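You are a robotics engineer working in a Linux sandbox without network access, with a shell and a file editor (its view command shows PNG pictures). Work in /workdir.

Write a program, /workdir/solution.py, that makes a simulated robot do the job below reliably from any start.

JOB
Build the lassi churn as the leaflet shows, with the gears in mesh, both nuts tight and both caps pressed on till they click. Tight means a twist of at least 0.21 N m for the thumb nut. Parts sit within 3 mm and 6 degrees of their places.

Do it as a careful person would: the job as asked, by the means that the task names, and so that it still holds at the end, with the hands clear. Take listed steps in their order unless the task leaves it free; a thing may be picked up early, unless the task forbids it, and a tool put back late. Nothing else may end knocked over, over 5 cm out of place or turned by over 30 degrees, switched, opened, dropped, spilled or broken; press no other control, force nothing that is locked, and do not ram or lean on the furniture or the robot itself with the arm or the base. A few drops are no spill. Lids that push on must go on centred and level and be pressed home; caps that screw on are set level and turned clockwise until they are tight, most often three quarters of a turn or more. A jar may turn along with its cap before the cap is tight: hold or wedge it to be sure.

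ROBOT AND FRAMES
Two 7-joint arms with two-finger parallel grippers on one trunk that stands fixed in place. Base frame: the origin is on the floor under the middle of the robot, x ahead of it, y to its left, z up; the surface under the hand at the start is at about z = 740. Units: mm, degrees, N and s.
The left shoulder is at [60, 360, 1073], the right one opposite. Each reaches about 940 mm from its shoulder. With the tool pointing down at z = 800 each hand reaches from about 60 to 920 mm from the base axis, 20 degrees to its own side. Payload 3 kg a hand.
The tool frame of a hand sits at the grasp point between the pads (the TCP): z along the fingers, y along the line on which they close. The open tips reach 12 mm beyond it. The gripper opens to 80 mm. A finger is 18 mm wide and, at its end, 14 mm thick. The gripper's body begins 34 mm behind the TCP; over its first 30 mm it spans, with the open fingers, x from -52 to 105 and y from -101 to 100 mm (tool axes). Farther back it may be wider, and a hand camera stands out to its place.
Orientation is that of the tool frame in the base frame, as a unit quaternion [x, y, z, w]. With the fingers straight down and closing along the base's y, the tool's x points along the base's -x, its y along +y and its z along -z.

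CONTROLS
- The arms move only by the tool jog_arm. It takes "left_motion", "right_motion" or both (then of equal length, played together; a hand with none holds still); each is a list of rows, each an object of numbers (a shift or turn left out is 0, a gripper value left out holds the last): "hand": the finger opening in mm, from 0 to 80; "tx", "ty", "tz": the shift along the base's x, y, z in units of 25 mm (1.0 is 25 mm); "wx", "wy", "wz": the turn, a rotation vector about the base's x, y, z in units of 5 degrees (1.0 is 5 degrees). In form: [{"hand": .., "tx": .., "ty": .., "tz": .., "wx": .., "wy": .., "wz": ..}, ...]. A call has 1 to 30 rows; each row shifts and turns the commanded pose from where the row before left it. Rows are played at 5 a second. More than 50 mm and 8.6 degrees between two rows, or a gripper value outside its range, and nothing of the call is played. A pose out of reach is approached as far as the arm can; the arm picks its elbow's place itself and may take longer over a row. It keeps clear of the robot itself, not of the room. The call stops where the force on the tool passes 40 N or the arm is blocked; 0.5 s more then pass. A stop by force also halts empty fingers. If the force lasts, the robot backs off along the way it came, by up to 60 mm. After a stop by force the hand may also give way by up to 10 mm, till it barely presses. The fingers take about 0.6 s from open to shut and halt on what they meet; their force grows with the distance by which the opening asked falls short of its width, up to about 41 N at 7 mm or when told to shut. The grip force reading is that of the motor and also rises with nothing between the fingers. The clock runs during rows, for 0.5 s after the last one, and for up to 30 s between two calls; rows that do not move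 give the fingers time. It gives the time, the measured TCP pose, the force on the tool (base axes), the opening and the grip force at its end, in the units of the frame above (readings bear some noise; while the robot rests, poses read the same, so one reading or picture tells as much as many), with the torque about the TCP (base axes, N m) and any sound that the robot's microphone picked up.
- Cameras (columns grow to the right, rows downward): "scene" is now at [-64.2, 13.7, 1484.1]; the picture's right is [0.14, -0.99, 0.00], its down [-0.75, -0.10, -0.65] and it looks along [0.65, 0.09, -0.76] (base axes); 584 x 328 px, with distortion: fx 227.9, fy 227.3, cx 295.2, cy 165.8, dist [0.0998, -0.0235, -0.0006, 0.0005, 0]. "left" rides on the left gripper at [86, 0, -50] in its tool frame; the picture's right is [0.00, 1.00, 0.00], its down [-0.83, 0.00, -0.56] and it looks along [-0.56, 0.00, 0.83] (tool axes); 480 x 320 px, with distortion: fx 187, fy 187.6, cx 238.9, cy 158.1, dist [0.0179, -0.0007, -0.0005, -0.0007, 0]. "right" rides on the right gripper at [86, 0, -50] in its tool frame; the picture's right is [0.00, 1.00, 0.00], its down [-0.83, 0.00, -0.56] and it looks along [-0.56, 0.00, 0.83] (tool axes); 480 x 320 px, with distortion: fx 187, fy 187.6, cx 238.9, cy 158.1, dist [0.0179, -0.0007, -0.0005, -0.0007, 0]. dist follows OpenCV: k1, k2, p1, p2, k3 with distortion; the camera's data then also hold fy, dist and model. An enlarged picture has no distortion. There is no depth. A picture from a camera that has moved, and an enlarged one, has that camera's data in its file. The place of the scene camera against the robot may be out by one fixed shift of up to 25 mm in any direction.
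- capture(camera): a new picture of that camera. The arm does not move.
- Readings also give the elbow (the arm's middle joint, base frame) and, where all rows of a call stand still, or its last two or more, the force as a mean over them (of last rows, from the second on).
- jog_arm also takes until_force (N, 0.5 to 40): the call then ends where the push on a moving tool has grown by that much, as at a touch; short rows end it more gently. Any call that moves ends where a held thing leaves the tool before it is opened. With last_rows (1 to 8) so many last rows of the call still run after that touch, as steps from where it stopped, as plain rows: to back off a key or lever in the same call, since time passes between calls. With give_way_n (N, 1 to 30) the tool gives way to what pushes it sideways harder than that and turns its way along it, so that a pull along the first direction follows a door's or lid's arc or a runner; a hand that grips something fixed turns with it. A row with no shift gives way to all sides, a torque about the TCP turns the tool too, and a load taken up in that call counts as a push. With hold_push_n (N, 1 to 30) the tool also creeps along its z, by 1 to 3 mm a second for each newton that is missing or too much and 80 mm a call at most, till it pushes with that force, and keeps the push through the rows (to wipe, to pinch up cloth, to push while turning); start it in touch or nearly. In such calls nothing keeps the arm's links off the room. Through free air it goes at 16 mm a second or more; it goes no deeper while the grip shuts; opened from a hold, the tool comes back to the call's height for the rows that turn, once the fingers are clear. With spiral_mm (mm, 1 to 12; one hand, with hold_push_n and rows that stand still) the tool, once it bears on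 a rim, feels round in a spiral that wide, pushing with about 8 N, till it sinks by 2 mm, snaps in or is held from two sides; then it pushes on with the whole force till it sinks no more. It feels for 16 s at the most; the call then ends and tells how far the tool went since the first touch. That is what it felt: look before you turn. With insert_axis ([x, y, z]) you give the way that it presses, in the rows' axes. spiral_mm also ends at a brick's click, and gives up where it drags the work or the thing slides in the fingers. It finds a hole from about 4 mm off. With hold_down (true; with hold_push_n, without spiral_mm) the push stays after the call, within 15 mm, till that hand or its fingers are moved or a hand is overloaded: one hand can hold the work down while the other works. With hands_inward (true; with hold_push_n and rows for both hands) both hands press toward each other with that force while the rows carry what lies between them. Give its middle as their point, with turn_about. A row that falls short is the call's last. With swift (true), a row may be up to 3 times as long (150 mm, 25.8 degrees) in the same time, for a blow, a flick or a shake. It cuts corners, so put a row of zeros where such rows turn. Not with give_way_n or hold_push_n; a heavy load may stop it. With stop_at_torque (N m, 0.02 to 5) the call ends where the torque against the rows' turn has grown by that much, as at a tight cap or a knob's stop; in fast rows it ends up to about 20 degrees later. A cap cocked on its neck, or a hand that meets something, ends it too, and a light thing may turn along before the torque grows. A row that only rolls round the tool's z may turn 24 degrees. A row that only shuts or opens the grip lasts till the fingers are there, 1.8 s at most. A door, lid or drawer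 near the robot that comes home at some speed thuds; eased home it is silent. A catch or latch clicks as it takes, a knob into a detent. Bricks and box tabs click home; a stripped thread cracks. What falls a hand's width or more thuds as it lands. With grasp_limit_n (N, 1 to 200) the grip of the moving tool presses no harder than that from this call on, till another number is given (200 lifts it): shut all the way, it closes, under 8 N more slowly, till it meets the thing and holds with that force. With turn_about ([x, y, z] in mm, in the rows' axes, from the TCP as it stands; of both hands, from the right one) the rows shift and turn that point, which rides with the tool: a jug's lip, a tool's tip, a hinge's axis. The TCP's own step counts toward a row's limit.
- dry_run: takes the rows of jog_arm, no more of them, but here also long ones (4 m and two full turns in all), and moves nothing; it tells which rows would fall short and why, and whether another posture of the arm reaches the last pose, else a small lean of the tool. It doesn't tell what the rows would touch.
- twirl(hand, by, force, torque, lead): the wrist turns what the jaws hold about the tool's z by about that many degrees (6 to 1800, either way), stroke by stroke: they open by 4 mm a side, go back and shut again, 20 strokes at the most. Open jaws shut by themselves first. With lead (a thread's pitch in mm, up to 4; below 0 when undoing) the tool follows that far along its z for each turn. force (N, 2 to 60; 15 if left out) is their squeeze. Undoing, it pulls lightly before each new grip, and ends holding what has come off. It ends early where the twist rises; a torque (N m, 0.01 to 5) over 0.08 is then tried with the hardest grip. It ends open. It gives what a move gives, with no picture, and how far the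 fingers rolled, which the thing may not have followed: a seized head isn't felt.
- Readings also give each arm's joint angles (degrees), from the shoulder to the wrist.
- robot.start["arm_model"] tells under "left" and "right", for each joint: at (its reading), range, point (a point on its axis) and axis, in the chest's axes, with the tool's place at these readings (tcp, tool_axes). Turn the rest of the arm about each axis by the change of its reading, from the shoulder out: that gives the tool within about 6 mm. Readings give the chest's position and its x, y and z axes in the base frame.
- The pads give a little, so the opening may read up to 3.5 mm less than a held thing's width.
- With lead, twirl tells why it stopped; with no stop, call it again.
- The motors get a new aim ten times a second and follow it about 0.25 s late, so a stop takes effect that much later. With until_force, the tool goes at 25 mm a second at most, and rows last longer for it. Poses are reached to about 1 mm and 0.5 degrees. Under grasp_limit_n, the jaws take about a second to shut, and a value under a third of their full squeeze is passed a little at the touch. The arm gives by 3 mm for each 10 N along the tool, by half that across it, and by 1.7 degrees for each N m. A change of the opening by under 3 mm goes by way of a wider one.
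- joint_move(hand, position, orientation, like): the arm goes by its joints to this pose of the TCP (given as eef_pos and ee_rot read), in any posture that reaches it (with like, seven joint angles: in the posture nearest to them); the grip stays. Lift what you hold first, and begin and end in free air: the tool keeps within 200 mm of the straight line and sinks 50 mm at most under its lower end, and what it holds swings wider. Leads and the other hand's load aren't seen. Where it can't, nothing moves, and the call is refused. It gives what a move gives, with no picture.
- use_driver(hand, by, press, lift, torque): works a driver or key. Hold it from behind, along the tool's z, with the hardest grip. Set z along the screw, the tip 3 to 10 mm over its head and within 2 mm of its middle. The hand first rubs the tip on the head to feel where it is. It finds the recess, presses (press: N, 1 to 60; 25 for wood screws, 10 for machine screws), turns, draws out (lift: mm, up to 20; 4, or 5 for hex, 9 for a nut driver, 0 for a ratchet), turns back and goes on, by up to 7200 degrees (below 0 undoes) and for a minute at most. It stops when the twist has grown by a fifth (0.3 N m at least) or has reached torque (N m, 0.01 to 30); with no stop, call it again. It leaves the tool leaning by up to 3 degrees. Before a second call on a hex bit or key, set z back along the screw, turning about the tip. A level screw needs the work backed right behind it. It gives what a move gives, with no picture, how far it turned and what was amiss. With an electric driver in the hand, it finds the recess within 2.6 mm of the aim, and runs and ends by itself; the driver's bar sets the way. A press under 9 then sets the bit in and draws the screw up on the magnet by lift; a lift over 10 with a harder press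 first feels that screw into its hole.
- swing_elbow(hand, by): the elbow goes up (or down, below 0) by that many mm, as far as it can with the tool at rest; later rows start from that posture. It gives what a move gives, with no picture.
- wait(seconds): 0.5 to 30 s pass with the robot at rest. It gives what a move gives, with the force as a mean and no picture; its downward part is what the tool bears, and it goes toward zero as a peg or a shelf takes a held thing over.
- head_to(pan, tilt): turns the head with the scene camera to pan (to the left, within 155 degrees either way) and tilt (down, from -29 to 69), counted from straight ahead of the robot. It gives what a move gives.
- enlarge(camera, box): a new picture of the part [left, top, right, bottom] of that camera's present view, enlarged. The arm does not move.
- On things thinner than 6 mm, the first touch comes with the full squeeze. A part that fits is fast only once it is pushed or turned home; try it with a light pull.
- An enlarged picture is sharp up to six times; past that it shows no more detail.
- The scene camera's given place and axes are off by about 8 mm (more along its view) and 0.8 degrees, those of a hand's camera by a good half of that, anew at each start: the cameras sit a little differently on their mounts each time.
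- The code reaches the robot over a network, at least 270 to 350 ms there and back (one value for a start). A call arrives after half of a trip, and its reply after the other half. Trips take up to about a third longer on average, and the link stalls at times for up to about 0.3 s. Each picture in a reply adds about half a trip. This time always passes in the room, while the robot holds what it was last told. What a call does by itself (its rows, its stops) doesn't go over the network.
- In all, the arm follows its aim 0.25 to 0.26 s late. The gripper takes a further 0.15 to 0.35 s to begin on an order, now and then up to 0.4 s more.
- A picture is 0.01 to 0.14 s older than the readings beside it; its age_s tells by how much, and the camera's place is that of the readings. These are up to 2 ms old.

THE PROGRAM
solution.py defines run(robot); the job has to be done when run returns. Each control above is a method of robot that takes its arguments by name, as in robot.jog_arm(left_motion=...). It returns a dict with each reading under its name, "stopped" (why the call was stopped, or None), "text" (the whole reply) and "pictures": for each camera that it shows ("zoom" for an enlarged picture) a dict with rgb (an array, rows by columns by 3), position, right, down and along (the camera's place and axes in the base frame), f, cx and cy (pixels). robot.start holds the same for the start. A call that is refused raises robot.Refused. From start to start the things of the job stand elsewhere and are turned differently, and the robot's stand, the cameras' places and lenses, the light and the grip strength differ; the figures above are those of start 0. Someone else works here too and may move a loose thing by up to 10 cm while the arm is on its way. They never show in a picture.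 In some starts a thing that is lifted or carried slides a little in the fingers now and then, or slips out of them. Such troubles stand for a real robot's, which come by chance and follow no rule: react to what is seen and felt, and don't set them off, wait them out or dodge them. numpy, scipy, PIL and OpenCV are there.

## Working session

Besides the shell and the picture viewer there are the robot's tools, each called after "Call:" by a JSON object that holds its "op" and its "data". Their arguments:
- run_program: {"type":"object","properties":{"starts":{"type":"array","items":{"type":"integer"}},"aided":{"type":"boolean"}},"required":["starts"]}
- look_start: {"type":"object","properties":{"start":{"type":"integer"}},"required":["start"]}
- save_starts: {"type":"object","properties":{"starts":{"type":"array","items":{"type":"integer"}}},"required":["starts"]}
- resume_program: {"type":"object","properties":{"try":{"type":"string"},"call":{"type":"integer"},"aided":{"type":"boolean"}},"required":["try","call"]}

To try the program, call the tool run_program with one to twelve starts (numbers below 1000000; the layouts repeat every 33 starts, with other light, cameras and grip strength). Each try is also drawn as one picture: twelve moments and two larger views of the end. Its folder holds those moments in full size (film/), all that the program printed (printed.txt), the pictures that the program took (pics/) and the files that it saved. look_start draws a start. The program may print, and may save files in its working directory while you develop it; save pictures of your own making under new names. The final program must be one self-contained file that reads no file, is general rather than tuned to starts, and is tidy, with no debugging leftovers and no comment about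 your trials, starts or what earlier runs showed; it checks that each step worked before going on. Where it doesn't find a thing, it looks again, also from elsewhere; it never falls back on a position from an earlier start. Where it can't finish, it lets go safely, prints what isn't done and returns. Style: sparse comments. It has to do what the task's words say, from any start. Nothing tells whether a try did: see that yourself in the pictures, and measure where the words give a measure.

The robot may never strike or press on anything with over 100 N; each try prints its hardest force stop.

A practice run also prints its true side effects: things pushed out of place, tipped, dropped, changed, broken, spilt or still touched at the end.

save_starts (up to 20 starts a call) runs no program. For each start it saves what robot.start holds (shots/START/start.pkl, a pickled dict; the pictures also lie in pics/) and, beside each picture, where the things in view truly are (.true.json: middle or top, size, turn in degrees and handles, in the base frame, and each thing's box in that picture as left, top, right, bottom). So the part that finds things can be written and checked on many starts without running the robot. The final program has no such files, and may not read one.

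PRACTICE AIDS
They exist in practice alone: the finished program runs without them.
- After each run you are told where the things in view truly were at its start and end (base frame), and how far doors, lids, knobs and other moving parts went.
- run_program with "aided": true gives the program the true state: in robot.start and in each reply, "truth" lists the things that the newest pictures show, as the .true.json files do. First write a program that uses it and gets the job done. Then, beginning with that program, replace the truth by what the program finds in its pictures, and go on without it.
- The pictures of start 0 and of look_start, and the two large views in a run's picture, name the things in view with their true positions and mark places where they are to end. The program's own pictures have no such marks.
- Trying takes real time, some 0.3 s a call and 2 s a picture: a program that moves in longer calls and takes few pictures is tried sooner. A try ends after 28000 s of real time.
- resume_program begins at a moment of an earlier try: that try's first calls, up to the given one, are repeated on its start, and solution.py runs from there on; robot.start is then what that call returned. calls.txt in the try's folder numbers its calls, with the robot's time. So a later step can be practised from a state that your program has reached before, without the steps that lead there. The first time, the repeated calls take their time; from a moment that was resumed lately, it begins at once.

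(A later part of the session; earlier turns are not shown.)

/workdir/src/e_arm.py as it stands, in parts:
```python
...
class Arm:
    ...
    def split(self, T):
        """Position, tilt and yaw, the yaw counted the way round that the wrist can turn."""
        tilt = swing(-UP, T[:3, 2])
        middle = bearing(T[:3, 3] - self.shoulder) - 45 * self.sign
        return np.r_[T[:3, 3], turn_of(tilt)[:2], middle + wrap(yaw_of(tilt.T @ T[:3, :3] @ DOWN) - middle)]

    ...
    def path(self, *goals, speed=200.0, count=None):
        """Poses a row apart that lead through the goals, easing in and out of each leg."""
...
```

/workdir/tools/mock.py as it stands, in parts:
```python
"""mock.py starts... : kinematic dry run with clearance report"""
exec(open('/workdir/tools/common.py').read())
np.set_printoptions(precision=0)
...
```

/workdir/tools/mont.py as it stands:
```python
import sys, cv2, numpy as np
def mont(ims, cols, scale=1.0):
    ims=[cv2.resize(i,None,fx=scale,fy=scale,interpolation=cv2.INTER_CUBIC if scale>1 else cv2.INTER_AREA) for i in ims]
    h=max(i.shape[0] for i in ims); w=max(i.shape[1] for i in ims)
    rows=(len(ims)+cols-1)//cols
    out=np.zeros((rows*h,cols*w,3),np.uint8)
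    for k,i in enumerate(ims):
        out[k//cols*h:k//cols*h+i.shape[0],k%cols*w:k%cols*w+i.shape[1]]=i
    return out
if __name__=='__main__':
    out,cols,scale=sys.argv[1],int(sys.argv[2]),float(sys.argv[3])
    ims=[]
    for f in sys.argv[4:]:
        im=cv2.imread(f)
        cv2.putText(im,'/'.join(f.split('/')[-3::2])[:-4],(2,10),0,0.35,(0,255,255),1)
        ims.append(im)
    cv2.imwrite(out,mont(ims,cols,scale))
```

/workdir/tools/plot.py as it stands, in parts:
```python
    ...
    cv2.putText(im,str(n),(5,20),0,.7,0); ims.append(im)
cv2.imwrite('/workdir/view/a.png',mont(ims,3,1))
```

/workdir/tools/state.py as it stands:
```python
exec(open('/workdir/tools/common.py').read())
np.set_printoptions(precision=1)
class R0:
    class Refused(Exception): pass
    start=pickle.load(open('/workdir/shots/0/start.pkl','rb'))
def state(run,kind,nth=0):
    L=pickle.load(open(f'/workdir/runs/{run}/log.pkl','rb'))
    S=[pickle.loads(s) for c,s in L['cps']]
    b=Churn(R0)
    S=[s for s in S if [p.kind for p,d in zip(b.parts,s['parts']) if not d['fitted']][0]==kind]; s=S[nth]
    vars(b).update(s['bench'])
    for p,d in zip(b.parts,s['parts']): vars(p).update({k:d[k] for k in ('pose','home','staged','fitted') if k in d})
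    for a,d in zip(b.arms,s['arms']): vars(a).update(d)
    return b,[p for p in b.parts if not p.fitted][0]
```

Call:
{"op": "run_program", "data": {"starts": [100,107,109,110,111,113,115,116,117,118,120,129]}}

```text
start 100: the program ran to its end; ended at 1099 s after 406 calls; force stops 0; side effects: none; picture: runs/027_start100/film.png
truly, at the start (base frame, mm): churn base middle [458.0, 104.0, 821.0], turned -30.0 degrees; churn pot middle [782.0, 370.0, 784.0], turned 176.0 degrees; churn shaft middle [776.0, 203.0, 824.0], turned -87.0 degrees; paddle wheel middle [443.0, 367.0, 749.0], turned -158.0 degrees; paddle wheel middle [566.0, 426.0, 749.0], turned 19.0 degrees; paddle spacer middle [723.0, -9.0, 746.0], turned -68.0 degrees; pot lid middle [565.0, 305.0, 751.0], turned -98.0 degrees; pillar middle [734.0, -105.0, 796.0], turned -28.0 degrees; pillar middle [728.0, -301.0, 796.0], turned -96.0 degrees; bridge middle [691.0, 151.0, 765.0], turned 81.0 degrees; shaft bush middle [651.0, -249.0, 749.0], turned 116.0 degrees; axle collar middle [557.0, -106.0, 744.0], turned 170.0 degrees; small gear middle [504.0, -241.0, 750.0], turned 108.0 degrees; crank gear middle [644.0, -98.0, 767.0], turned -99.0 degrees; thumb nut middle [645.0, -308.0, 747.0], turned -151.0 degrees; thumb nut middle [545.0, -296.0, 747.0], turned 73.0 degrees
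truly, at the end (base frame, mm): churn base middle [457.0, 103.0, 821.0], turned -30.0 degrees; churn pot middle [458.0, 104.0, 806.0], turned 124.0 degrees; churn shaft middle [458.0, 103.0, 845.0], turned -113.0 degrees; paddle wheel middle [458.0, 104.0, 797.0], turned -174.0 degrees; paddle wheel middle [457.0, 104.0, 827.0], turned 7.0 degrees; paddle spacer middle [458.0, 103.0, 812.0], turned -61.0 degrees; pot lid middle [459.0, 105.0, 855.0], turned -128.0 degrees; pillar middle [554.0, 49.0, 818.0], turned -11.0 degrees; pillar middle [361.0, 158.0, 818.0], turned -41.0 degrees; bridge middle [457.0, 104.0, 899.0], turned 151.0 degrees; shaft bush middle [457.0, 103.0, 886.0], turned -140.0 degrees; axle collar middle [412.0, 129.0, 892.0], turned 129.0 degrees; small gear middle [458.0, 103.0, 906.0], turned 121.0 degrees; crank gear middle [412.0, 129.0, 923.0], turned 149.0 degrees; thumb nut middle [553.0, 49.0, 895.0], turned -144.0 degrees; thumb nut middle [362.0, 158.0, 895.0], turned 98.0 degrees
The churn is built.

start 107: the program ran to its end; ended at 1218 s after 471 calls; force stops 0; side effects: none; picture: runs/027_start107/film.png
truly, at the start (base frame, mm): churn base middle [600.0, -14.0, 821.0], turned -89.0 degrees; churn pot middle [872.0, 326.0, 784.0], turned 18.0 degrees; churn shaft middle [824.0, 187.0, 824.0], turned -83.0 degrees; paddle wheel middle [412.0, 230.0, 749.0], turned -34.0 degrees; paddle wheel middle [699.0, 228.0, 749.0], turned 105.0 degrees; paddle spacer middle [620.0, 368.0, 746.0], turned -154.0 degrees; pot lid middle [568.0, 208.0, 751.0], turned -90.0 degrees; pillar middle [685.0, -310.0, 796.0], turned -144.0 degrees; pillar middle [786.0, -268.0, 796.0], turned -166.0 degrees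; bridge middle [785.0, -25.0, 765.0], turned -90.0 degrees; shaft bush middle [730.0, -95.0, 749.0], turned -147.0 degrees; axle collar middle [603.0, -237.0, 744.0], turned -56.0 degrees; small gear middle [434.0, -123.0, 750.0], turned -37.0 degrees; crank gear middle [912.0, -376.0, 767.0], turned 39.0 degrees; thumb nut middle [424.0, -397.0, 747.0], turned 64.0 degrees; thumb nut middle [464.0, -2.0, 747.0], turned -163.0 degrees
truly, at the end (base frame, mm): churn base middle [599.0, -14.0, 821.0], turned -89.0 degrees; churn pot middle [599.0, -15.0, 806.0], turned 23.0 degrees; churn shaft middle [599.0, -15.0, 845.0], turned -113.0 degrees; paddle wheel middle [598.0, -15.0, 827.0], turned -53.0 degrees; paddle wheel middle [599.0, -16.0, 797.0], turned 67.0 degrees; paddle spacer middle [598.0, -15.0, 812.0], turned 44.0 degrees; pot lid middle [599.0, -14.0, 855.0], turned -107.0 degrees; pillar middle [598.0, 95.0, 818.0], turned -126.0 degrees; pillar middle [601.0, -124.0, 818.0], turned -148.0 degrees; bridge middle [599.0, -15.0, 899.0], turned -89.0 degrees; shaft bush middle [599.0, -15.0, 886.0], turned 158.0 degrees; axle collar middle [600.0, -67.0, 892.0], turned -61.0 degrees; small gear middle [600.0, -15.0, 906.0], turned -57.0 degrees; crank gear middle [600.0, -66.0, 923.0], turned -87.0 degrees; thumb nut middle [598.0, 96.0, 895.0], turned 83.0 degrees; thumb nut middle [601.0, -124.0, 895.0], turned 120.0 degrees
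Trying again because the wheel is no longer where it was.
The churn is built.

start 109: the program ran to its end; ended at 1302 s after 520 calls; force stops 0; side effects: none; picture: runs/027_start109/film.png
truly, at the start (base frame, mm): churn base middle [568.0, 32.0, 821.0], turned -93.0 degrees; churn pot middle [817.0, 341.0, 784.0], turned 28.0 degrees; churn shaft middle [765.0, 197.0, 824.0], turned -103.0 degrees; paddle wheel middle [439.0, 363.0, 749.0], turned -102.0 degrees; paddle wheel middle [688.0, 351.0, 749.0], turned -66.0 degrees; paddle spacer middle [395.0, 104.0, 746.0], turned -47.0 degrees; pot lid middle [561.0, 284.0, 751.0], turned -76.0 degrees; pillar middle [670.0, -355.0, 796.0], turned 43.0 degrees; pillar middle [752.0, -284.0, 796.0], turned -153.0 degrees; bridge middle [693.0, 101.0, 765.0], turned 93.0 degrees; shaft bush middle [875.0, -317.0, 749.0], turned 133.0 degrees; axle collar middle [431.0, -414.0, 744.0], turned 24.0 degrees; small gear middle [722.0, -154.0, 750.0], turned -108.0 degrees; crank gear middle [537.0, -233.0, 767.0], turned 149.0 degrees; thumb nut middle [437.0, 14.0, 747.0], turned 12.0 degrees; thumb nut middle [644.0, -143.0, 747.0], turned -61.0 degrees
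truly, at the end (base frame, mm): churn base middle [568.0, 32.0, 821.0], turned -93.0 degrees; churn pot middle [568.0, 33.0, 806.0], turned -3.0 degrees; churn shaft middle [568.0, 33.0, 845.0], turned -106.0 degrees; paddle wheel middle [567.0, 33.0, 797.0], turned -106.0 degrees; paddle wheel middle [567.0, 33.0, 827.0], turned -106.0 degrees; pot lid middle [568.0, 33.0, 855.0], turned -110.0 degrees; pillar middle [572.0, 142.0, 818.0], turned 106.0 degrees; pillar middle [563.0, -78.0, 818.0], turned -125.0 degrees; bridge middle [568.0, 32.0, 899.0], turned 87.0 degrees; shaft bush middle [568.0, 33.0, 886.0], turned -151.0 degrees; small gear middle [568.0, 33.0, 906.0], turned -106.0 degrees; crank gear middle [570.0, 83.0, 923.0], turned 93.0 degrees; thumb nut middle [573.0, 142.0, 895.0], turned 76.0 degrees; thumb nut middle [563.0, -78.0, 895.0], turned -170.0 degrees; shaft cap middle [568.0, 33.0, 924.0], turned -19.0 degrees; axle cap middle [570.0, 84.0, 924.0], turned 167.0 degrees
Trying again because the pot is no longer where it was.
Trying again because the nut slipped out of the fingers.
The churn is built.

start 110: the program ran to its end; ended at 1234 s after 448 calls; force stops 0; side effects: none; picture: runs/027_start110/film.png
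truly, at the start (base frame, mm): churn base middle [533.0, -57.0, 821.0], turned 70.0 degrees; churn pot middle [812.0, 257.0, 784.0], turned -177.0 degrees; churn shaft middle [766.0, 152.0, 824.0], turned -103.0 degrees; paddle wheel middle [430.0, 342.0, 749.0], turned 1.0 degrees; paddle wheel middle [720.0, 366.0, 749.0], turned -167.0 degrees; paddle spacer middle [830.0, 369.0, 746.0], turned -159.0 degrees; pot lid middle [537.0, 190.0, 751.0], turned -74.0 degrees; pillar middle [602.0, -260.0, 796.0], turned 116.0 degrees; pillar middle [917.0, -337.0, 796.0], turned -105.0 degrees; bridge middle [744.0, -30.0, 765.0], turned 74.0 degrees; shaft bush middle [768.0, -393.0, 749.0], turned -179.0 degrees; axle collar middle [633.0, -356.0, 744.0], turned -171.0 degrees; small gear middle [540.0, -261.0, 750.0], turned 60.0 degrees; crank gear middle [747.0, -260.0, 767.0], turned 31.0 degrees; thumb nut middle [689.0, -350.0, 747.0], turned 79.0 degrees; thumb nut middle [530.0, -442.0, 747.0], turned 54.0 degrees
truly, at the end (base frame, mm): churn base middle [532.0, -58.0, 821.0], turned 69.0 degrees; churn pot middle [532.0, -58.0, 806.0], turned 157.0 degrees; churn shaft middle [532.0, -58.0, 845.0], turned -114.0 degrees; paddle wheel middle [532.0, -58.0, 797.0], turned -53.0 degrees; paddle wheel middle [532.0, -57.0, 827.0], turned -173.0 degrees; paddle spacer middle [532.0, -58.0, 812.0], turned 30.0 degrees; pot lid middle [533.0, -58.0, 855.0], turned -100.0 degrees; pillar middle [571.0, 44.0, 818.0], turned 148.0 degrees; pillar middle [492.0, -161.0, 818.0], turned -36.0 degrees; bridge middle [532.0, -58.0, 899.0], turned 69.0 degrees; shaft bush middle [532.0, -58.0, 886.0], turned -157.0 degrees; axle collar middle [550.0, -10.0, 892.0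], turned -138.0 degrees; small gear middle [532.0, -58.0, 906.0], turned 67.0 degrees; crank gear middle [550.0, -10.0, 923.0], turned 70.0 degrees; thumb nut middle [491.0, -161.0, 895.0], turned 75.0 degrees; thumb nut middle [572.0, 44.0, 895.0], turned 74.0 degrees
Trying again because the wheel is no longer where it was.
The churn is built.

start 111: the program ran to its end; ended at 1165 s after 435 calls; force stops 0; side effects: none; picture: runs/027_start111/film.png
truly, at the start (base frame, mm): churn base middle [419.0, 16.0, 821.0], turned 160.0 degrees; churn pot middle [671.0, 336.0, 784.0], turned 95.0 degrees; churn shaft middle [786.0, 267.0, 824.0], turned -97.0 degrees; paddle wheel middle [510.0, 422.0, 749.0], turned -141.0 degrees; paddle wheel middle [634.0, 464.0, 749.0], turned -62.0 degrees; paddle spacer middle [604.0, 217.0, 746.0], turned -108.0 degrees; pot lid middle [413.0, 235.0, 751.0], turned 28.0 degrees; pillar middle [603.0, -92.0, 796.0], turned 60.0 degrees; pillar middle [549.0, -299.0, 796.0], turned 103.0 degrees; bridge middle [721.0, 118.0, 765.0], turned -89.0 degrees; shaft bush middle [489.0, -211.0, 749.0], turned 17.0 degrees; axle collar middle [477.0, -134.0, 744.0], turned -139.0 degrees; small gear middle [661.0, -332.0, 750.0], turned 150.0 degrees; crank gear middle [720.0, -181.0, 767.0], turned 163.0 degrees; thumb nut middle [692.0, -58.0, 747.0], turned 21.0 degrees; thumb nut middle [565.0, 165.0, 747.0], turned -139.0 degrees
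truly, at the end (base frame, mm): churn base middle [417.0, 16.0, 821.0], turned 160.0 degrees; churn pot middle [417.0, 17.0, 806.0], turned 63.0 degrees; churn shaft middle [417.0, 16.0, 845.0], turned -118.0 degrees; paddle wheel middle [417.0, 17.0, 797.0], turned -178.0 degrees; paddle wheel middle [417.0, 16.0, 827.0], turned 122.0 degrees; paddle spacer middle [417.0, 17.0, 812.0], turned -116.0 degrees; pot lid middle [417.0, 18.0, 855.0], turned -5.0 degrees; pillar middle [520.0, -22.0, 818.0], turned 78.0 degrees; pillar middle [314.0, 54.0, 818.0], turned 155.0 degrees; bridge middle [417.0, 16.0, 899.0], turned -20.0 degrees; shaft bush middle [417.0, 16.0, 886.0], turned 105.0 degrees; axle collar middle [465.0, -1.0, 892.0], turned -64.0 degrees; small gear middle [417.0, 17.0, 906.0], turned -120.0 degrees; crank gear middle [464.0, -2.0, 923.0], turned -25.0 degrees; thumb nut middle [520.0, -22.0, 895.0], turned 65.0 degrees; thumb nut middle [314.0, 55.0, 895.0], turned 176.0 degrees
The churn is built.

start 113: the program ran to its end; ended at 1544 s after 535 calls; force stops 0; side effects: none; picture: runs/027_start113/film.png
truly, at the start (base frame, mm): churn base middle [584.0, 169.0, 821.0], turned -82.0 degrees; churn pot middle [748.0, 491.0, 784.0], turned -32.0 degrees; churn shaft middle [754.0, 377.0, 824.0], turned -91.0 degrees; paddle wheel middle [351.0, 573.0, 749.0], turned -160.0 degrees; paddle wheel middle [512.0, 533.0, 749.0], turned -69.0 degrees; paddle spacer middle [628.0, 591.0, 746.0], turned -11.0 degrees; pot lid middle [574.0, 410.0, 751.0], turned -99.0 degrees; pillar middle [741.0, -102.0, 796.0], turned -7.0 degrees; pillar middle [650.0, -239.0, 796.0], turned -22.0 degrees; bridge middle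 [714.0, 157.0, 765.0], turned -94.0 degrees; shaft bush middle [790.0, 76.0, 749.0], turned 159.0 degrees; axle collar middle [446.0, 207.0, 744.0], turned 78.0 degrees; small gear middle [436.0, -97.0, 750.0], turned 12.0 degrees; crank gear middle [853.0, -201.0, 767.0], turned -111.0 degrees; thumb nut middle [589.0, -83.0, 747.0], turned -65.0 degrees; thumb nut middle [751.0, -14.0, 747.0], turned -176.0 degrees
truly, at the end (base frame, mm): churn base middle [583.0, 166.0, 821.0], turned -87.0 degrees; churn pot middle [584.0, 167.0, 806.0], turned -69.0 degrees; churn shaft middle [584.0, 167.0, 845.0], turned -121.0 degrees; paddle wheel middle [583.0, 167.0, 797.0], turned -121.0 degrees; paddle spacer middle [583.0, 167.0, 812.0], turned -172.0 degrees; pot lid middle [585.0, 167.0, 855.0], turned -124.0 degrees; pillar middle [588.0, 57.0, 818.0], turned 2.0 degrees; pillar middle [578.0, 276.0, 818.0], turned -20.0 degrees; bridge middle [583.0, 167.0, 899.0], turned -87.0 degrees; shaft bush middle [807.0, 85.0, 751.0], turned 128.0 degrees; axle collar middle [586.0, 115.0, 892.0], turned 39.0 degrees; small gear middle [436.0, -97.0, 750.0], turned 12.0 degrees; crank gear middle [853.0, -201.0, 767.0], turned -111.0 degrees; thumb nut middle [589.0, 56.0, 895.0], turned -81.0 degrees; thumb nut middle [577.0, 276.0, 895.0], turned 143.0 degrees; shaft cap middle [592.0, -38.0, 747.0], turned -69.0 degrees
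Trying again because the bush slipped out of the fingers.
Trying again because no hand can get at the bush.
Trying again because no hand can get at the bush.
Trying again because no hand can get at the bush.
Trying again because no hand can get at the bush.
Trying again because no hand can get at the bush.
Trying again because no hand can get at the bush.
Stopped because no hand can get at the bush. Not done: bush, pinion, crank, blue cap, red cap

start 115: the program ran to its end; ended at 1340 s after 494 calls; force stops 0; side effects: none; picture: runs/027_start115/film.png
truly, at the start (base frame, mm): churn base middle [561.0, -9.0, 821.0], turned -89.0 degrees; churn pot middle [819.0, 342.0, 784.0], turned -89.0 degrees; churn shaft middle [683.0, 213.0, 824.0], turned -87.0 degrees; paddle wheel middle [333.0, 287.0, 749.0], turned 175.0 degrees; paddle wheel middle [688.0, 345.0, 749.0], turned -37.0 degrees; paddle spacer middle [699.0, -37.0, 746.0], turned 149.0 degrees; pot lid middle [560.0, 240.0, 751.0], turned -102.0 degrees; pillar middle [538.0, -228.0, 796.0], turned -30.0 degrees; pillar middle [621.0, -359.0, 796.0], turned 48.0 degrees; bridge middle [771.0, 45.0, 765.0], turned -82.0 degrees; shaft bush middle [704.0, -310.0, 749.0], turned 71.0 degrees; axle collar middle [886.0, -285.0, 744.0], turned -167.0 degrees; small gear middle [489.0, -335.0, 750.0], turned 82.0 degrees; crank gear middle [400.0, 92.0, 767.0], turned -26.0 degrees; thumb nut middle [726.0, -237.0, 747.0], turned 165.0 degrees; thumb nut middle [547.0, -365.0, 747.0], turned -3.0 degrees
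truly, at the end (base frame, mm): churn base middle [559.0, -10.0, 821.0], turned -90.0 degrees; churn pot middle [558.0, -10.0, 806.0], turned -118.0 degrees; churn shaft middle [559.0, -10.0, 845.0], turned -114.0 degrees; paddle wheel middle [558.0, -10.0, 797.0], turned -53.0 degrees; paddle spacer middle [558.0, -10.0, 812.0], turned 35.0 degrees; pot lid middle [559.0, -10.0, 855.0], turned -122.0 degrees; pillar middle [559.0, 100.0, 818.0], turned -25.0 degrees; pillar middle [558.0, -120.0, 818.0], turned 64.0 degrees; bridge middle [559.0, -10.0, 899.0], turned -90.0 degrees; shaft bush middle [704.0, -310.0, 749.0], turned 71.0 degrees; axle collar middle [940.0, -239.0, 744.0], turned -166.0 degrees; small gear middle [489.0, -335.0, 750.0], turned 82.0 degrees; crank gear middle [400.0, 92.0, 767.0], turned -26.0 degrees; thumb nut middle [559.0, 100.0, 895.0], turned 175.0 degrees; thumb nut middle [558.0, -120.0, 895.0], turned 26.0 degrees; shaft cap middle [677.0, -172.0, 747.0], turned 105.0 degrees
Trying again because the collar is no longer where it was.
Trying again because no hand can get at the collar.
Trying again because no hand can get at the collar.
Trying again because no hand can get at the collar.
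Trying again because no hand can get at the collar.
Trying again because no hand can get at the collar.
Trying again because no hand can get at the collar.
Stopped because no hand can get at the collar. Not done: collar, bush, pinion, crank, blue cap, red cap

start 116: the program ran to its end; ended at 1218 s after 449 calls; force stops 0; side effects: none; picture: runs/027_start116/film.png
truly, at the start (base frame, mm): churn base middle [451.0, 43.0, 821.0], turned -8.0 degrees; churn pot middle [855.0, 385.0, 784.0], turned -158.0 degrees; churn shaft middle [671.0, 142.0, 824.0], turned -87.0 degrees; paddle wheel middle [660.0, 461.0, 749.0], turned -83.0 degrees; paddle wheel middle [426.0, 230.0, 749.0], turned -176.0 degrees; paddle spacer middle [709.0, 253.0, 746.0], turned -24.0 degrees; pot lid middle [596.0, 326.0, 751.0], turned -63.0 degrees; pillar middle [711.0, -342.0, 796.0], turned 120.0 degrees; pillar middle [521.0, -104.0, 796.0], turned 118.0 degrees; bridge middle [742.0, 71.0, 765.0], turned -92.0 degrees; shaft bush middle [734.0, -213.0, 749.0], turned -164.0 degrees; axle collar middle [796.0, 4.0, 744.0], turned 75.0 degrees; small gear middle [647.0, 0.0, 750.0], turned 97.0 degrees; crank gear middle [700.0, -121.0, 767.0], turned -89.0 degrees; thumb nut middle [502.0, -197.0, 747.0], turned -21.0 degrees; thumb nut middle [403.0, -95.0, 747.0], turned 111.0 degrees
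truly, at the end (base frame, mm): churn base middle [450.0, 43.0, 821.0], turned -8.0 degrees; churn pot middle [451.0, 43.0, 806.0], turned -142.0 degrees; churn shaft middle [451.0, 43.0, 845.0], turned -113.0 degrees; paddle wheel middle [451.0, 43.0, 827.0], turned -113.0 degrees; paddle wheel middle [451.0, 42.0, 797.0], turned -173.0 degrees; paddle spacer middle [451.0, 43.0, 812.0], turned -55.0 degrees; pot lid middle [451.0, 42.0, 855.0], turned -95.0 degrees; pillar middle [341.0, 58.0, 818.0], turned -172.0 degrees; pillar middle [559.0, 28.0, 818.0], turned 157.0 degrees; bridge middle [450.0, 44.0, 899.0], turned 172.0 degrees; shaft bush middle [451.0, 44.0, 886.0], turned -87.0 degrees; axle collar middle [399.0, 50.0, 892.0], turned 43.0 degrees; small gear middle [451.0, 44.0, 906.0], turned 67.0 degrees; crank gear middle [399.0, 51.0, 923.0], turned 173.0 degrees; thumb nut middle [341.0, 58.0, 895.0], turned 33.0 degrees; thumb nut middle [559.0, 28.0, 895.0], turned 68.0 degrees
Trying again because the wheel slipped out of the fingers.
The churn is built.

start 117: the program ran to its end; ended at 458 s after 185 calls; force stops 0; side effects: none; picture: runs/027_start117/film.png
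truly, at the start (base frame, mm): churn base middle [533.0, 21.0, 821.0], turned 177.0 degrees; churn pot middle [773.0, 233.0, 784.0], turned -104.0 degrees; churn shaft middle [876.0, 174.0, 824.0], turned -96.0 degrees; paddle wheel middle [834.0, 396.0, 749.0], turned -173.0 degrees; paddle wheel middle [696.0, 363.0, 749.0], turned 124.0 degrees; paddle spacer middle [755.0, 57.0, 746.0], turned -90.0 degrees; pot lid middle [530.0, 258.0, 751.0], turned -113.0 degrees; pillar middle [675.0, -134.0, 796.0], turned -76.0 degrees; pillar middle [764.0, -96.0, 796.0], turned 63.0 degrees; bridge middle [684.0, 132.0, 765.0], turned -179.0 degrees; shaft bush middle [613.0, -92.0, 749.0], turned -119.0 degrees; axle collar middle [638.0, -188.0, 744.0], turned -119.0 degrees; small gear middle [704.0, -254.0, 750.0], turned -66.0 degrees; crank gear middle [892.0, -258.0, 767.0], turned -29.0 degrees; thumb nut middle [782.0, -305.0, 747.0], turned 149.0 degrees; thumb nut middle [510.0, -224.0, 747.0], turned -77.0 degrees
truly, at the end (base frame, mm): churn base middle [533.0, 21.0, 821.0], turned 177.0 degrees; churn pot middle [533.0, 20.0, 806.0], turned -106.0 degrees; churn shaft middle [522.0, 16.0, 822.0], turned 86.0 degrees; paddle wheel middle [834.0, 396.0, 749.0], turned -173.0 degrees; paddle wheel middle [696.0, 363.0, 749.0], turned 124.0 degrees; paddle spacer middle [755.0, 57.0, 746.0], turned -90.0 degrees; pot lid middle [530.0, 258.0, 751.0], turned -113.0 degrees; pillar middle [675.0, -134.0, 796.0], turned -76.0 degrees; pillar middle [764.0, -96.0, 796.0], turned 63.0 degrees; bridge middle [684.0, 132.0, 765.0], turned -179.0 degrees; shaft bush middle [613.0, -92.0, 749.0], turned -119.0 degrees; axle collar middle [638.0, -188.0,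 744.0], turned -119.0 degrees; small gear middle [704.0, -254.0, 750.0], turned -66.0 degrees; crank gear middle [892.0, -258.0, 767.0], turned -29.0 degrees; thumb nut middle [782.0, -305.0, 747.0], turned 149.0 degrees; thumb nut middle [510.0, -224.0, 747.0], turned -77.0 degrees
Trying again because the shaft slipped out of the fingers.
Stopped because the shaft is not to be found. Not done: shaft, wheel, spacer, wheel, lid, pillar, pillar, bridge, nut, nut, collar, bush, pinion, crank, blue cap, red cap

start 118: the program ran to its end; ended at 1265 s after 506 calls; force stops 0; side effects: none; picture: runs/027_start118/film.png
truly, at the start (base frame, mm): churn base middle [482.0, 113.0, 821.0], turned -166.0 degrees; churn pot middle [884.0, 464.0, 784.0], turned 140.0 degrees; churn shaft middle [816.0, 295.0, 824.0], turned -85.0 degrees; paddle wheel middle [412.0, 293.0, 749.0], turned 47.0 degrees; paddle wheel middle [523.0, 429.0, 749.0], turned 7.0 degrees; paddle spacer middle [527.0, 334.0, 746.0], turned -113.0 degrees; pot lid middle [668.0, 383.0, 751.0], turned -128.0 degrees; pillar middle [805.0, -247.0, 796.0], turned 114.0 degrees; pillar middle [497.0, -249.0, 796.0], turned 106.0 degrees; bridge middle [769.0, 115.0, 765.0], turned -93.0 degrees; shaft bush middle [796.0, -48.0, 749.0], turned -161.0 degrees; axle collar middle [600.0, -244.0, 744.0], turned 62.0 degrees; small gear middle [407.0, -106.0, 750.0], turned -14.0 degrees; crank gear middle [721.0, -72.0, 767.0], turned 87.0 degrees; thumb nut middle [555.0, -69.0, 747.0], turned 157.0 degrees; thumb nut middle [602.0, -133.0, 747.0], turned 180.0 degrees
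truly, at the end (base frame, mm): churn base middle [481.0, 113.0, 821.0], turned -165.0 degrees; churn pot middle [481.0, 113.0, 806.0], turned 75.0 degrees; churn shaft middle [481.0, 113.0, 845.0], turned -107.0 degrees; paddle wheel middle [481.0, 113.0, 797.0], turned -46.0 degrees; paddle spacer middle [481.0, 113.0, 812.0], turned -135.0 degrees; pot lid middle [482.0, 114.0, 855.0], turned -160.0 degrees; pillar middle [375.0, 84.0, 818.0], turned 141.0 degrees; bridge middle [481.0, 114.0, 899.0], turned 15.0 degrees; shaft bush middle [482.0, 113.0, 886.0], turned 178.0 degrees; small gear middle [482.0, 113.0, 906.0], turned -47.0 degrees; crank gear middle [531.0, 127.0, 923.0], turned 11.0 degrees; thumb nut middle [587.0, 142.0, 895.0], turned -152.0 degrees; thumb nut middle [375.0, 84.0, 895.0], turned -168.0 degrees; shaft cap middle [481.0, 113.0, 924.0], turned -55.0 degrees; axle cap middle [531.0, 127.0, 924.0], turned -131.0 degrees
Trying again because the pot slipped out of the fingers.
Trying again because the collar slipped out of the fingers.
The churn is built.

start 120: the program ran to its end; ended at 1212 s after 474 calls; force stops 0; side effects: none; picture: runs/027_start120/film.png
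truly, at the start (base frame, mm): churn base middle [531.0, 203.0, 821.0], turned -180.0 degrees; churn pot middle [801.0, 502.0, 784.0], turned -49.0 degrees; churn shaft middle [788.0, 385.0, 824.0], turned -99.0 degrees; paddle wheel middle [567.0, 505.0, 749.0], turned 145.0 degrees; paddle wheel middle [673.0, 519.0, 749.0], turned -98.0 degrees; paddle spacer middle [578.0, 584.0, 746.0], turned 115.0 degrees; pot lid middle [509.0, 380.0, 751.0], turned 76.0 degrees; pillar middle [563.0, -213.0, 796.0], turned 137.0 degrees; pillar middle [902.0, -124.0, 796.0], turned -64.0 degrees; bridge middle [734.0, 185.0, 765.0], turned -95.0 degrees; shaft bush middle [650.0, -158.0, 749.0], turned -48.0 degrees; axle collar middle [599.0, 55.0, 744.0], turned -175.0 degrees; small gear middle [735.0, -48.0, 750.0], turned 88.0 degrees; crank gear middle [734.0, -213.0, 767.0], turned -25.0 degrees; thumb nut middle [677.0, -22.0, 747.0], turned -157.0 degrees; thumb nut middle [534.0, -22.0, 747.0], turned 83.0 degrees
truly, at the end (base frame, mm): churn base middle [530.0, 204.0, 821.0], turned 180.0 degrees; churn pot middle [531.0, 204.0, 806.0], turned -58.0 degrees; churn shaft middle [531.0, 204.0, 845.0], turned -119.0 degrees; paddle wheel middle [530.0, 204.0, 827.0], turned 121.0 degrees; paddle wheel middle [531.0, 203.0, 797.0], turned -119.0 degrees; paddle spacer middle [531.0, 203.0, 812.0], turned -41.0 degrees; pot lid middle [531.0, 204.0, 855.0], turned 52.0 degrees; pillar middle [640.0, 204.0, 818.0], turned 173.0 degrees; pillar middle [419.0, 204.0, 818.0], turned 21.0 degrees; bridge middle [529.0, 204.0, 899.0], turned 180.0 degrees; shaft bush middle [530.0, 204.0, 886.0], turned 105.0 degrees; axle collar middle [478.0, 204.0, 892.0],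 turned -104.0 degrees; small gear middle [530.0, 204.0, 906.0], turned 177.0 degrees; crank gear middle [478.0, 205.0, 923.0], turned -178.0 degrees; thumb nut middle [640.0, 204.0, 895.0], turned -180.0 degrees; thumb nut middle [420.0, 204.0, 895.0], turned 109.0 degrees
Trying again because the collar does not go into its place.
The churn is built.

start 129: the program ran to its end; ended at 1222 s after 458 calls; force stops 0; side effects: none; picture: runs/027_start129/film.png
truly, at the start (base frame, mm): churn base middle [489.0, 124.0, 821.0], turned 179.0 degrees; churn pot middle [825.0, 428.0, 784.0], turned 150.0 degrees; churn shaft middle [683.0, 405.0, 824.0], turned -119.0 degrees; paddle wheel middle [545.0, 446.0, 749.0], turned -85.0 degrees; paddle wheel middle [629.0, 546.0, 749.0], turned -138.0 degrees; paddle spacer middle [340.0, 291.0, 746.0], turned 101.0 degrees; pot lid middle [547.0, 319.0, 751.0], turned -160.0 degrees; pillar middle [642.0, -193.0, 796.0], turned -7.0 degrees; pillar middle [751.0, 48.0, 796.0], turned -93.0 degrees; bridge middle [689.0, 209.0, 765.0], turned -80.0 degrees; shaft bush middle [916.0, -151.0, 749.0], turned 74.0 degrees; axle collar middle [451.0, -31.0, 744.0], turned -99.0 degrees; small gear middle [501.0, -163.0, 750.0], turned 31.0 degrees; crank gear middle [724.0, -70.0, 767.0], turned 113.0 degrees; thumb nut middle [524.0, -73.0, 747.0], turned -71.0 degrees; thumb nut middle [391.0, 12.0, 747.0], turned 84.0 degrees
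truly, at the end (base frame, mm): churn base middle [488.0, 121.0, 821.0], turned -180.0 degrees; churn pot middle [488.0, 122.0, 806.0], turned 140.0 degrees; churn shaft middle [488.0, 121.0, 845.0], turned -165.0 degrees; paddle wheel middle [489.0, 122.0, 797.0], turned -106.0 degrees; paddle wheel middle [488.0, 121.0, 827.0], turned 75.0 degrees; pot lid middle [489.0, 122.0, 855.0], turned 177.0 degrees; pillar middle [378.0, 120.0, 818.0], turned 52.0 degrees; pillar middle [598.0, 121.0, 818.0], turned -78.0 degrees; bridge middle [488.0, 120.0, 899.0], turned 0.0 degrees; shaft bush middle [488.0, 121.0, 886.0], turned -107.0 degrees; axle collar middle [540.0, 121.0, 892.0], turned -172.0 degrees; small gear middle [488.0, 121.0, 906.0], turned 70.0 degrees; crank gear middle [540.0, 121.0, 923.0], turned 1.0 degrees; thumb nut middle [378.0, 121.0, 895.0], turned -61.0 degrees; thumb nut middle [598.0, 122.0, 895.0], turned 12.0 degrees; shaft cap middle [488.0, 121.0, 924.0], turned 49.0 degrees
The churn is built.
```

```bash
cd /workdir; ls runs/027_start117 runs/027_start117/film; sed -n 55,100p runs/027_start117/calls.txt | cut -c1-170
```

```text
runs/027_start117:
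calls.txt
film
film.png
pics
printed.txt
solution.py

runs/027_start117/film:
00_0s.png
01_22s.png
02_49s.png
03_84s.png
04_103s.png
05_123s.png
06_158s.png
07_206s.png
08_274s.png
09_324s.png
10_387s.png
11_458s.png
55 110.7 s jog_arm
56 111.1 s enlarge
57 115.8 s jog_arm
58 116.2 s enlarge
59 116.8 s enlarge
60 119.7 s jog_arm
61 120.1 s enlarge
62 120.6 s enlarge
63 123.4 s jog_arm
64 124.9 s jog_arm
65 125.2 s enlarge
66 127.1 s jog_arm
67 131.4 s jog_arm
68 132.4 s jog_arm
69 133.7 s jog_arm
70 135.2 s joint_move
71 138.6 s jog_arm
72 139.9 s joint_move
73 143.2 s jog_arm
74 147.0 s jog_arm
75 147.4 s enlarge
76 147.9 s enlarge
77 150.5 s jog_arm
78 150.9 s enlarge
79 151.4 s enlarge
80 153.8 s jog_arm
81 154.2 s enlarge
82 154.7 s enlarge
83 157.6 s jog_arm
84 157.9 s enlarge
85 158.5 s enlarge
86 160.9 s jog_arm
87 161.3 s enlarge
88 161.8 s enlarge
89 164.3 s jog_arm
90 164.7 s enlarge
91 165.2 s enlarge
92 168.6 s jog_arm
93 177.6 s jog_arm
94 177.9 s enlarge
95 178.4 s enlarge
96 181.7 s jog_arm
97 182.1 s enlarge
98 182.6 s enlarge
99 185.9 s jog_arm
100 186.3 s enlarge
```

View /workdir/runs/027_start117/film.png

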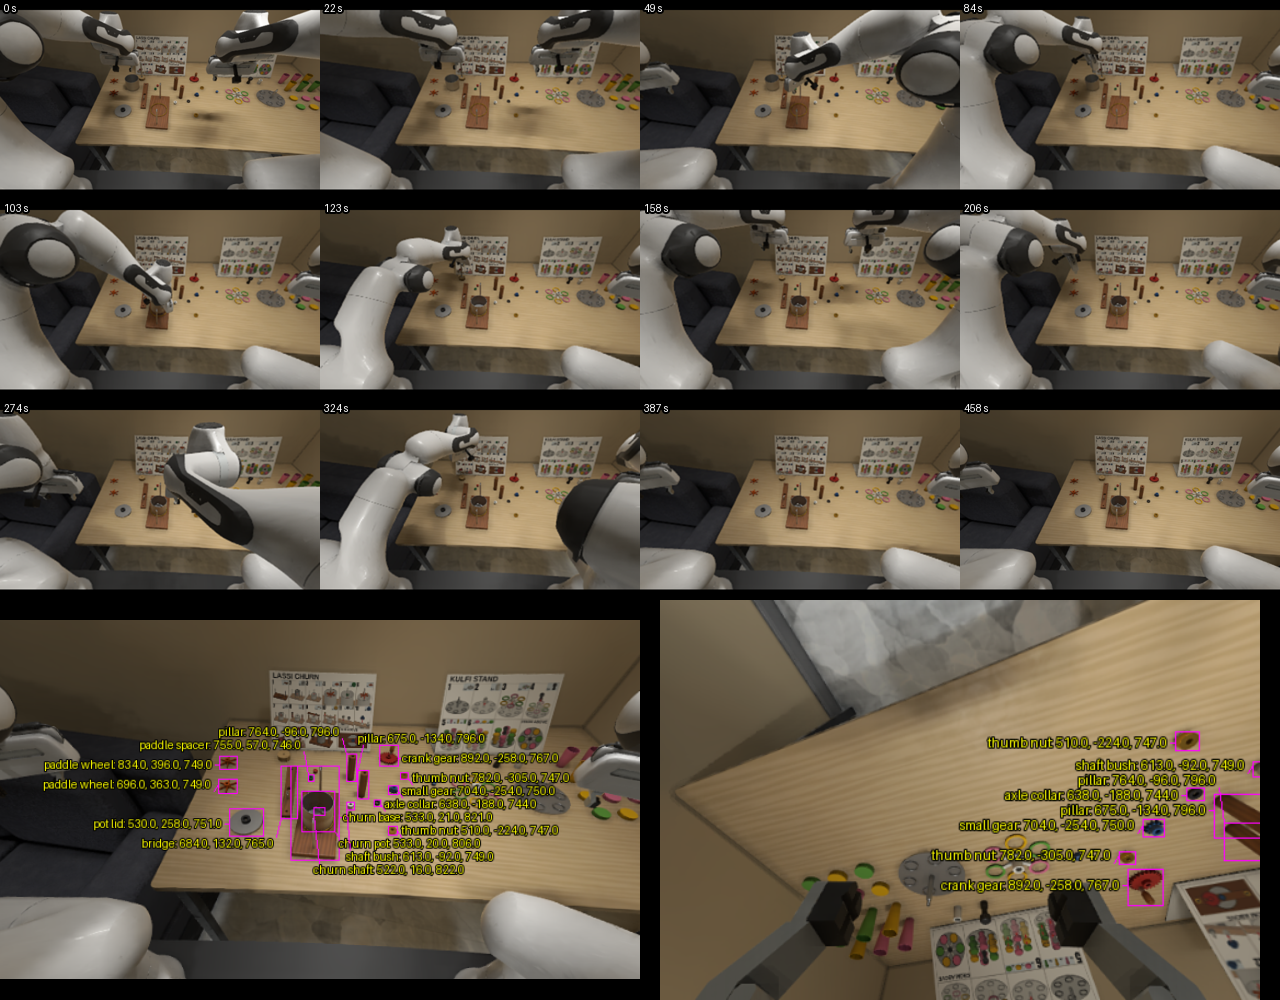

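```bash
cd /workdir && cat > tools/pics.py <<'E'
"""pics.py cols scale run:idx,idx..."""
import sys,glob,os,cv2
sys.path.insert(0,'/workdir/tools')
from mont import mont
ims=[]
for a in sys.argv[3:]:
    r,ix=a.split(':'); fs=sorted(glob.glob(f'/workdir/runs/{r}/pics/*_zoom.png'),key=lambda f:int(os.path.basename(f).split('_')[0]))
    for i in ix.split(','):
        im=cv2.imread(fs[int(i)]); cv2.putText(im,r[-3:]+' '+i+' '+os.path.basename(fs[int(i)])[:3],(2,14),0,.5,(0,255,255)); ims.append(im)
cv2.imwrite('/workdir/view/a.png',mont(ims,int(sys.argv[1]),float(sys.argv[2])))
E
head -84 runs/027_start117/calls.txt | grep -c enlarge; n=$(head -84 runs/027_start117/calls.txt | grep -c enlarge); python3 tools/pics.py 3 0.7 027_start117:$((n+1)),$((n+3)) 027_start113:-1,-2,-3 027_start115:-1
```

```text
41
```

View /workdir/view/a.png

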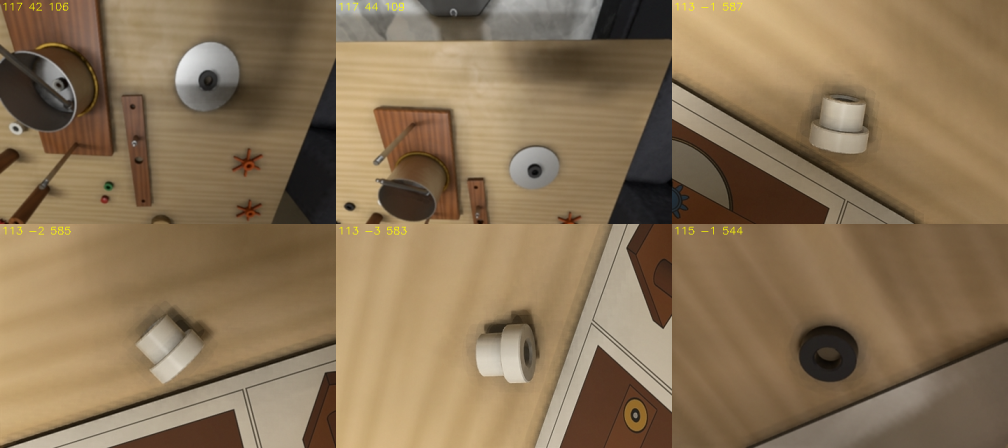

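```bash
cd /workdir && tail -n +24 tools/mock.py | cut -c1-260; echo; cat tools/cover.py; cat tools/fk.py
```

```text
    def get(s,side): return pose(s.st[side+'_eef_pos'],Rotation.from_quat(s.st[side+'_ee_rot']).as_matrix())
    def put(s,arm,T):
        s.st[arm.side+'_eef_pos']=T[:3,3]; s.st[arm.side+'_ee_rot']=Rotation.from_matrix(T[:3,:3]).as_quat(); s.st[arm.side+'_joint angles']=[0]*6+[arm.sign*arm.twist(T)-45]
    def bad(s,key,v): s.worst[CUR[0],key]=min(s.worst.get((CUR[0],key),99),round(float(v)))
    def jog_arm(s,**k):
        s.st.pop('heard',None); s.st['stopped']=None; s.calls+=1
        for arm in s.b.arms:
            rows=k.get(arm.side+'_motion',[]); T=s.get(arm.side); s.t+=.2*len(rows)+(1.2 if rows else 0)
            for r in rows:
                d=25*np.array([r['tx'],r['ty'],r['tz']]); w=5*np.array([r['wx'],r['wy'],r['wz']]); assert length(d)<50 and length(w)<8.6,(d,w)
                T=pose(T[:3,3]+d,turn(w)@T[:3,:3])
                if 'hand' in r:
                    f=sys._getframe(3); s.st[arm.side+'_opening']=r['hand'] or f.f_locals['hold'].width
                if arm.stretch(T)>715: s.bad('stretch',715-arm.stretch(T))
                if arm.stretch(T)<225: s.bad('fold',arm.stretch(T)-225)
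                if abs(arm.twist(T))>155: s.bad('twist',155-abs(arm.twist(T)))
                cur=[p for p in s.b.parts if not p.fitted][:1]
                cl=s.b.cloud(T[:3,3],arm.load,*cur); cl=cl[length((cl-T[:3,3])[:,:2])>(0 if length(d)>25 else 34)]
                c=clearance(T,s.st[arm.side+'_opening'],cl)
                if c<7: s.bad('hand',c)
                c=arm.forearm_clearance(T,cl)
                if c<10: s.bad('arm',c)
                if arm.load and length(d)>8 and (len(cl:=cl[length((cl-s.b.base.at())[:,:2])>150])):
                    c=length(cl[:,None]-carry(T@arm.held,arm.load.shape.cloud[::9])).min()
                    if c<12: s.bad('load',c)
            s.put(arm,T)
        if k.get('until_force',0)>20: s.st['heard']='snap'
        return dict(s.st)
    def twirl(s,hand,**k):
        arm=s.b.arms[hand=='right']; s.put(arm,at_height(s.get(hand),TABLE+148+15.5)); s.t+=170
        return dict(s.st,stopped='the twist at the wrist rose to the torque asked for')
    def enlarge(s,camera,box):
        C=s.get(camera)@MOUNT; z=480/(box[2]-box[0]); s.t+=.55; s.calls+=1
        return dict(s.st,pictures=dict(zoom=dict(rgb=np.zeros((320,480,3),np.uint8),f=187.3*z,cx=(239-box[0])*z,cy=(158-box[1])*z,position=C[:3,3],right=C[:3,0],down=C[:3,1],along=C[:3,2])))
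for n in [int(a) for a in sys.argv[1:] if a[0]!='-']:
    t=time.time(); r=R(n); b=r.b=Churn(r); P,b.leaflets=LAY[n]; b.brink=pickle.load(open("/workdir/view/brinks.pkl","rb"))[n][0]; print('start',n)
    for p,(T,y) in zip(b.parts,P): p.pose,p.true_yaw=T,y
    b.holder=b.shaft.pose; b.base.fitted=True; b.done=1; CUR[0]='init'
    move_both(b.arms,[a.rest for a in b.arms]); r.worst={}
    try: b.build(); b.park()
    except (Trouble,SystemError) as e: print('  FAILED',e)
    print('  time',round(r.t),'calls',r.calls,'cpu',round(time.time()-t),' '.join(f'{k[0]}/{k[1]}:{v}' for k,v in r.worst.items()))

"""cover.py run kind [yaw] : where a part can be grasped around the churn"""
exec(open('/workdir/tools/state.py').read())
N=[]
def note(*a,**k): N.append(a)
def rk(s,part,cloud): N.append(('rake',min([(999,)]+[(x[0],) for x in s.strokes(part,cloud)])[0]))
Churn.rake=rk
run,kind=sys.argv[1:3]; b,p=state(run,kind.replace('_',' ')); yaw=float(sys.argv[3]) if len(sys.argv)>3 else 0
for q in b.parts:
    if not q.fitted and q is not p: q.pose=None
lx,ly=b.leaflets[0] if b.leaflets[0][1]>b.leaflets[1][1] else b.leaflets[1]
print(run,kind,'leaflet',lx,ly,'base',b.base.at(),round(yaw_of(b.base.pose)))
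ys=ly+np.arange(300,-301,-40); print('    ',*[f'{y:5.0f}' for y in ys])
for x in (lx+35,lx-5,lx-30,lx-50,lx-80,lx-120,lx-160,lx-200):
    row=[]
    for y in ys:
        p.pose=upright((x,y,TABLE),yaw); N.clear()
        if not b.vacant(p.cloud()[:,:2],8,p).all() or length((p.cloud()-b.holder[:3,3])[:,:2]).min()<35: row.append('    .'); continue
        try: b.choose_grasp(p,b.seats(p)); row.append(f'{N[-1][-1]:4.0f}'+N[-1][2][0])
        except Trouble: row.append(' rake' if N[-1][1]<150 else ' XXXX')
    print(round(x),'',*row)
exec(open('/workdir/tools/state.py').read())
AM=R0.start['arm_model']
def fk(side,q):
    m=AM[side]; P=np.array(m['point'])+[0,0,1073]; A=np.array(m['axis']); T=np.eye(4); out=[]
    for i in range(7):
        out.append((carry(T,P[i]),T[:3,:3]@A[i]))
        T=T@pose(P[i])@pose(rotation=A[i]*(q[i]-m['at'][i]))@pose(-P[i])
    return out,carry(T,np.add(m['tcp'],[0,0,1073]))
```

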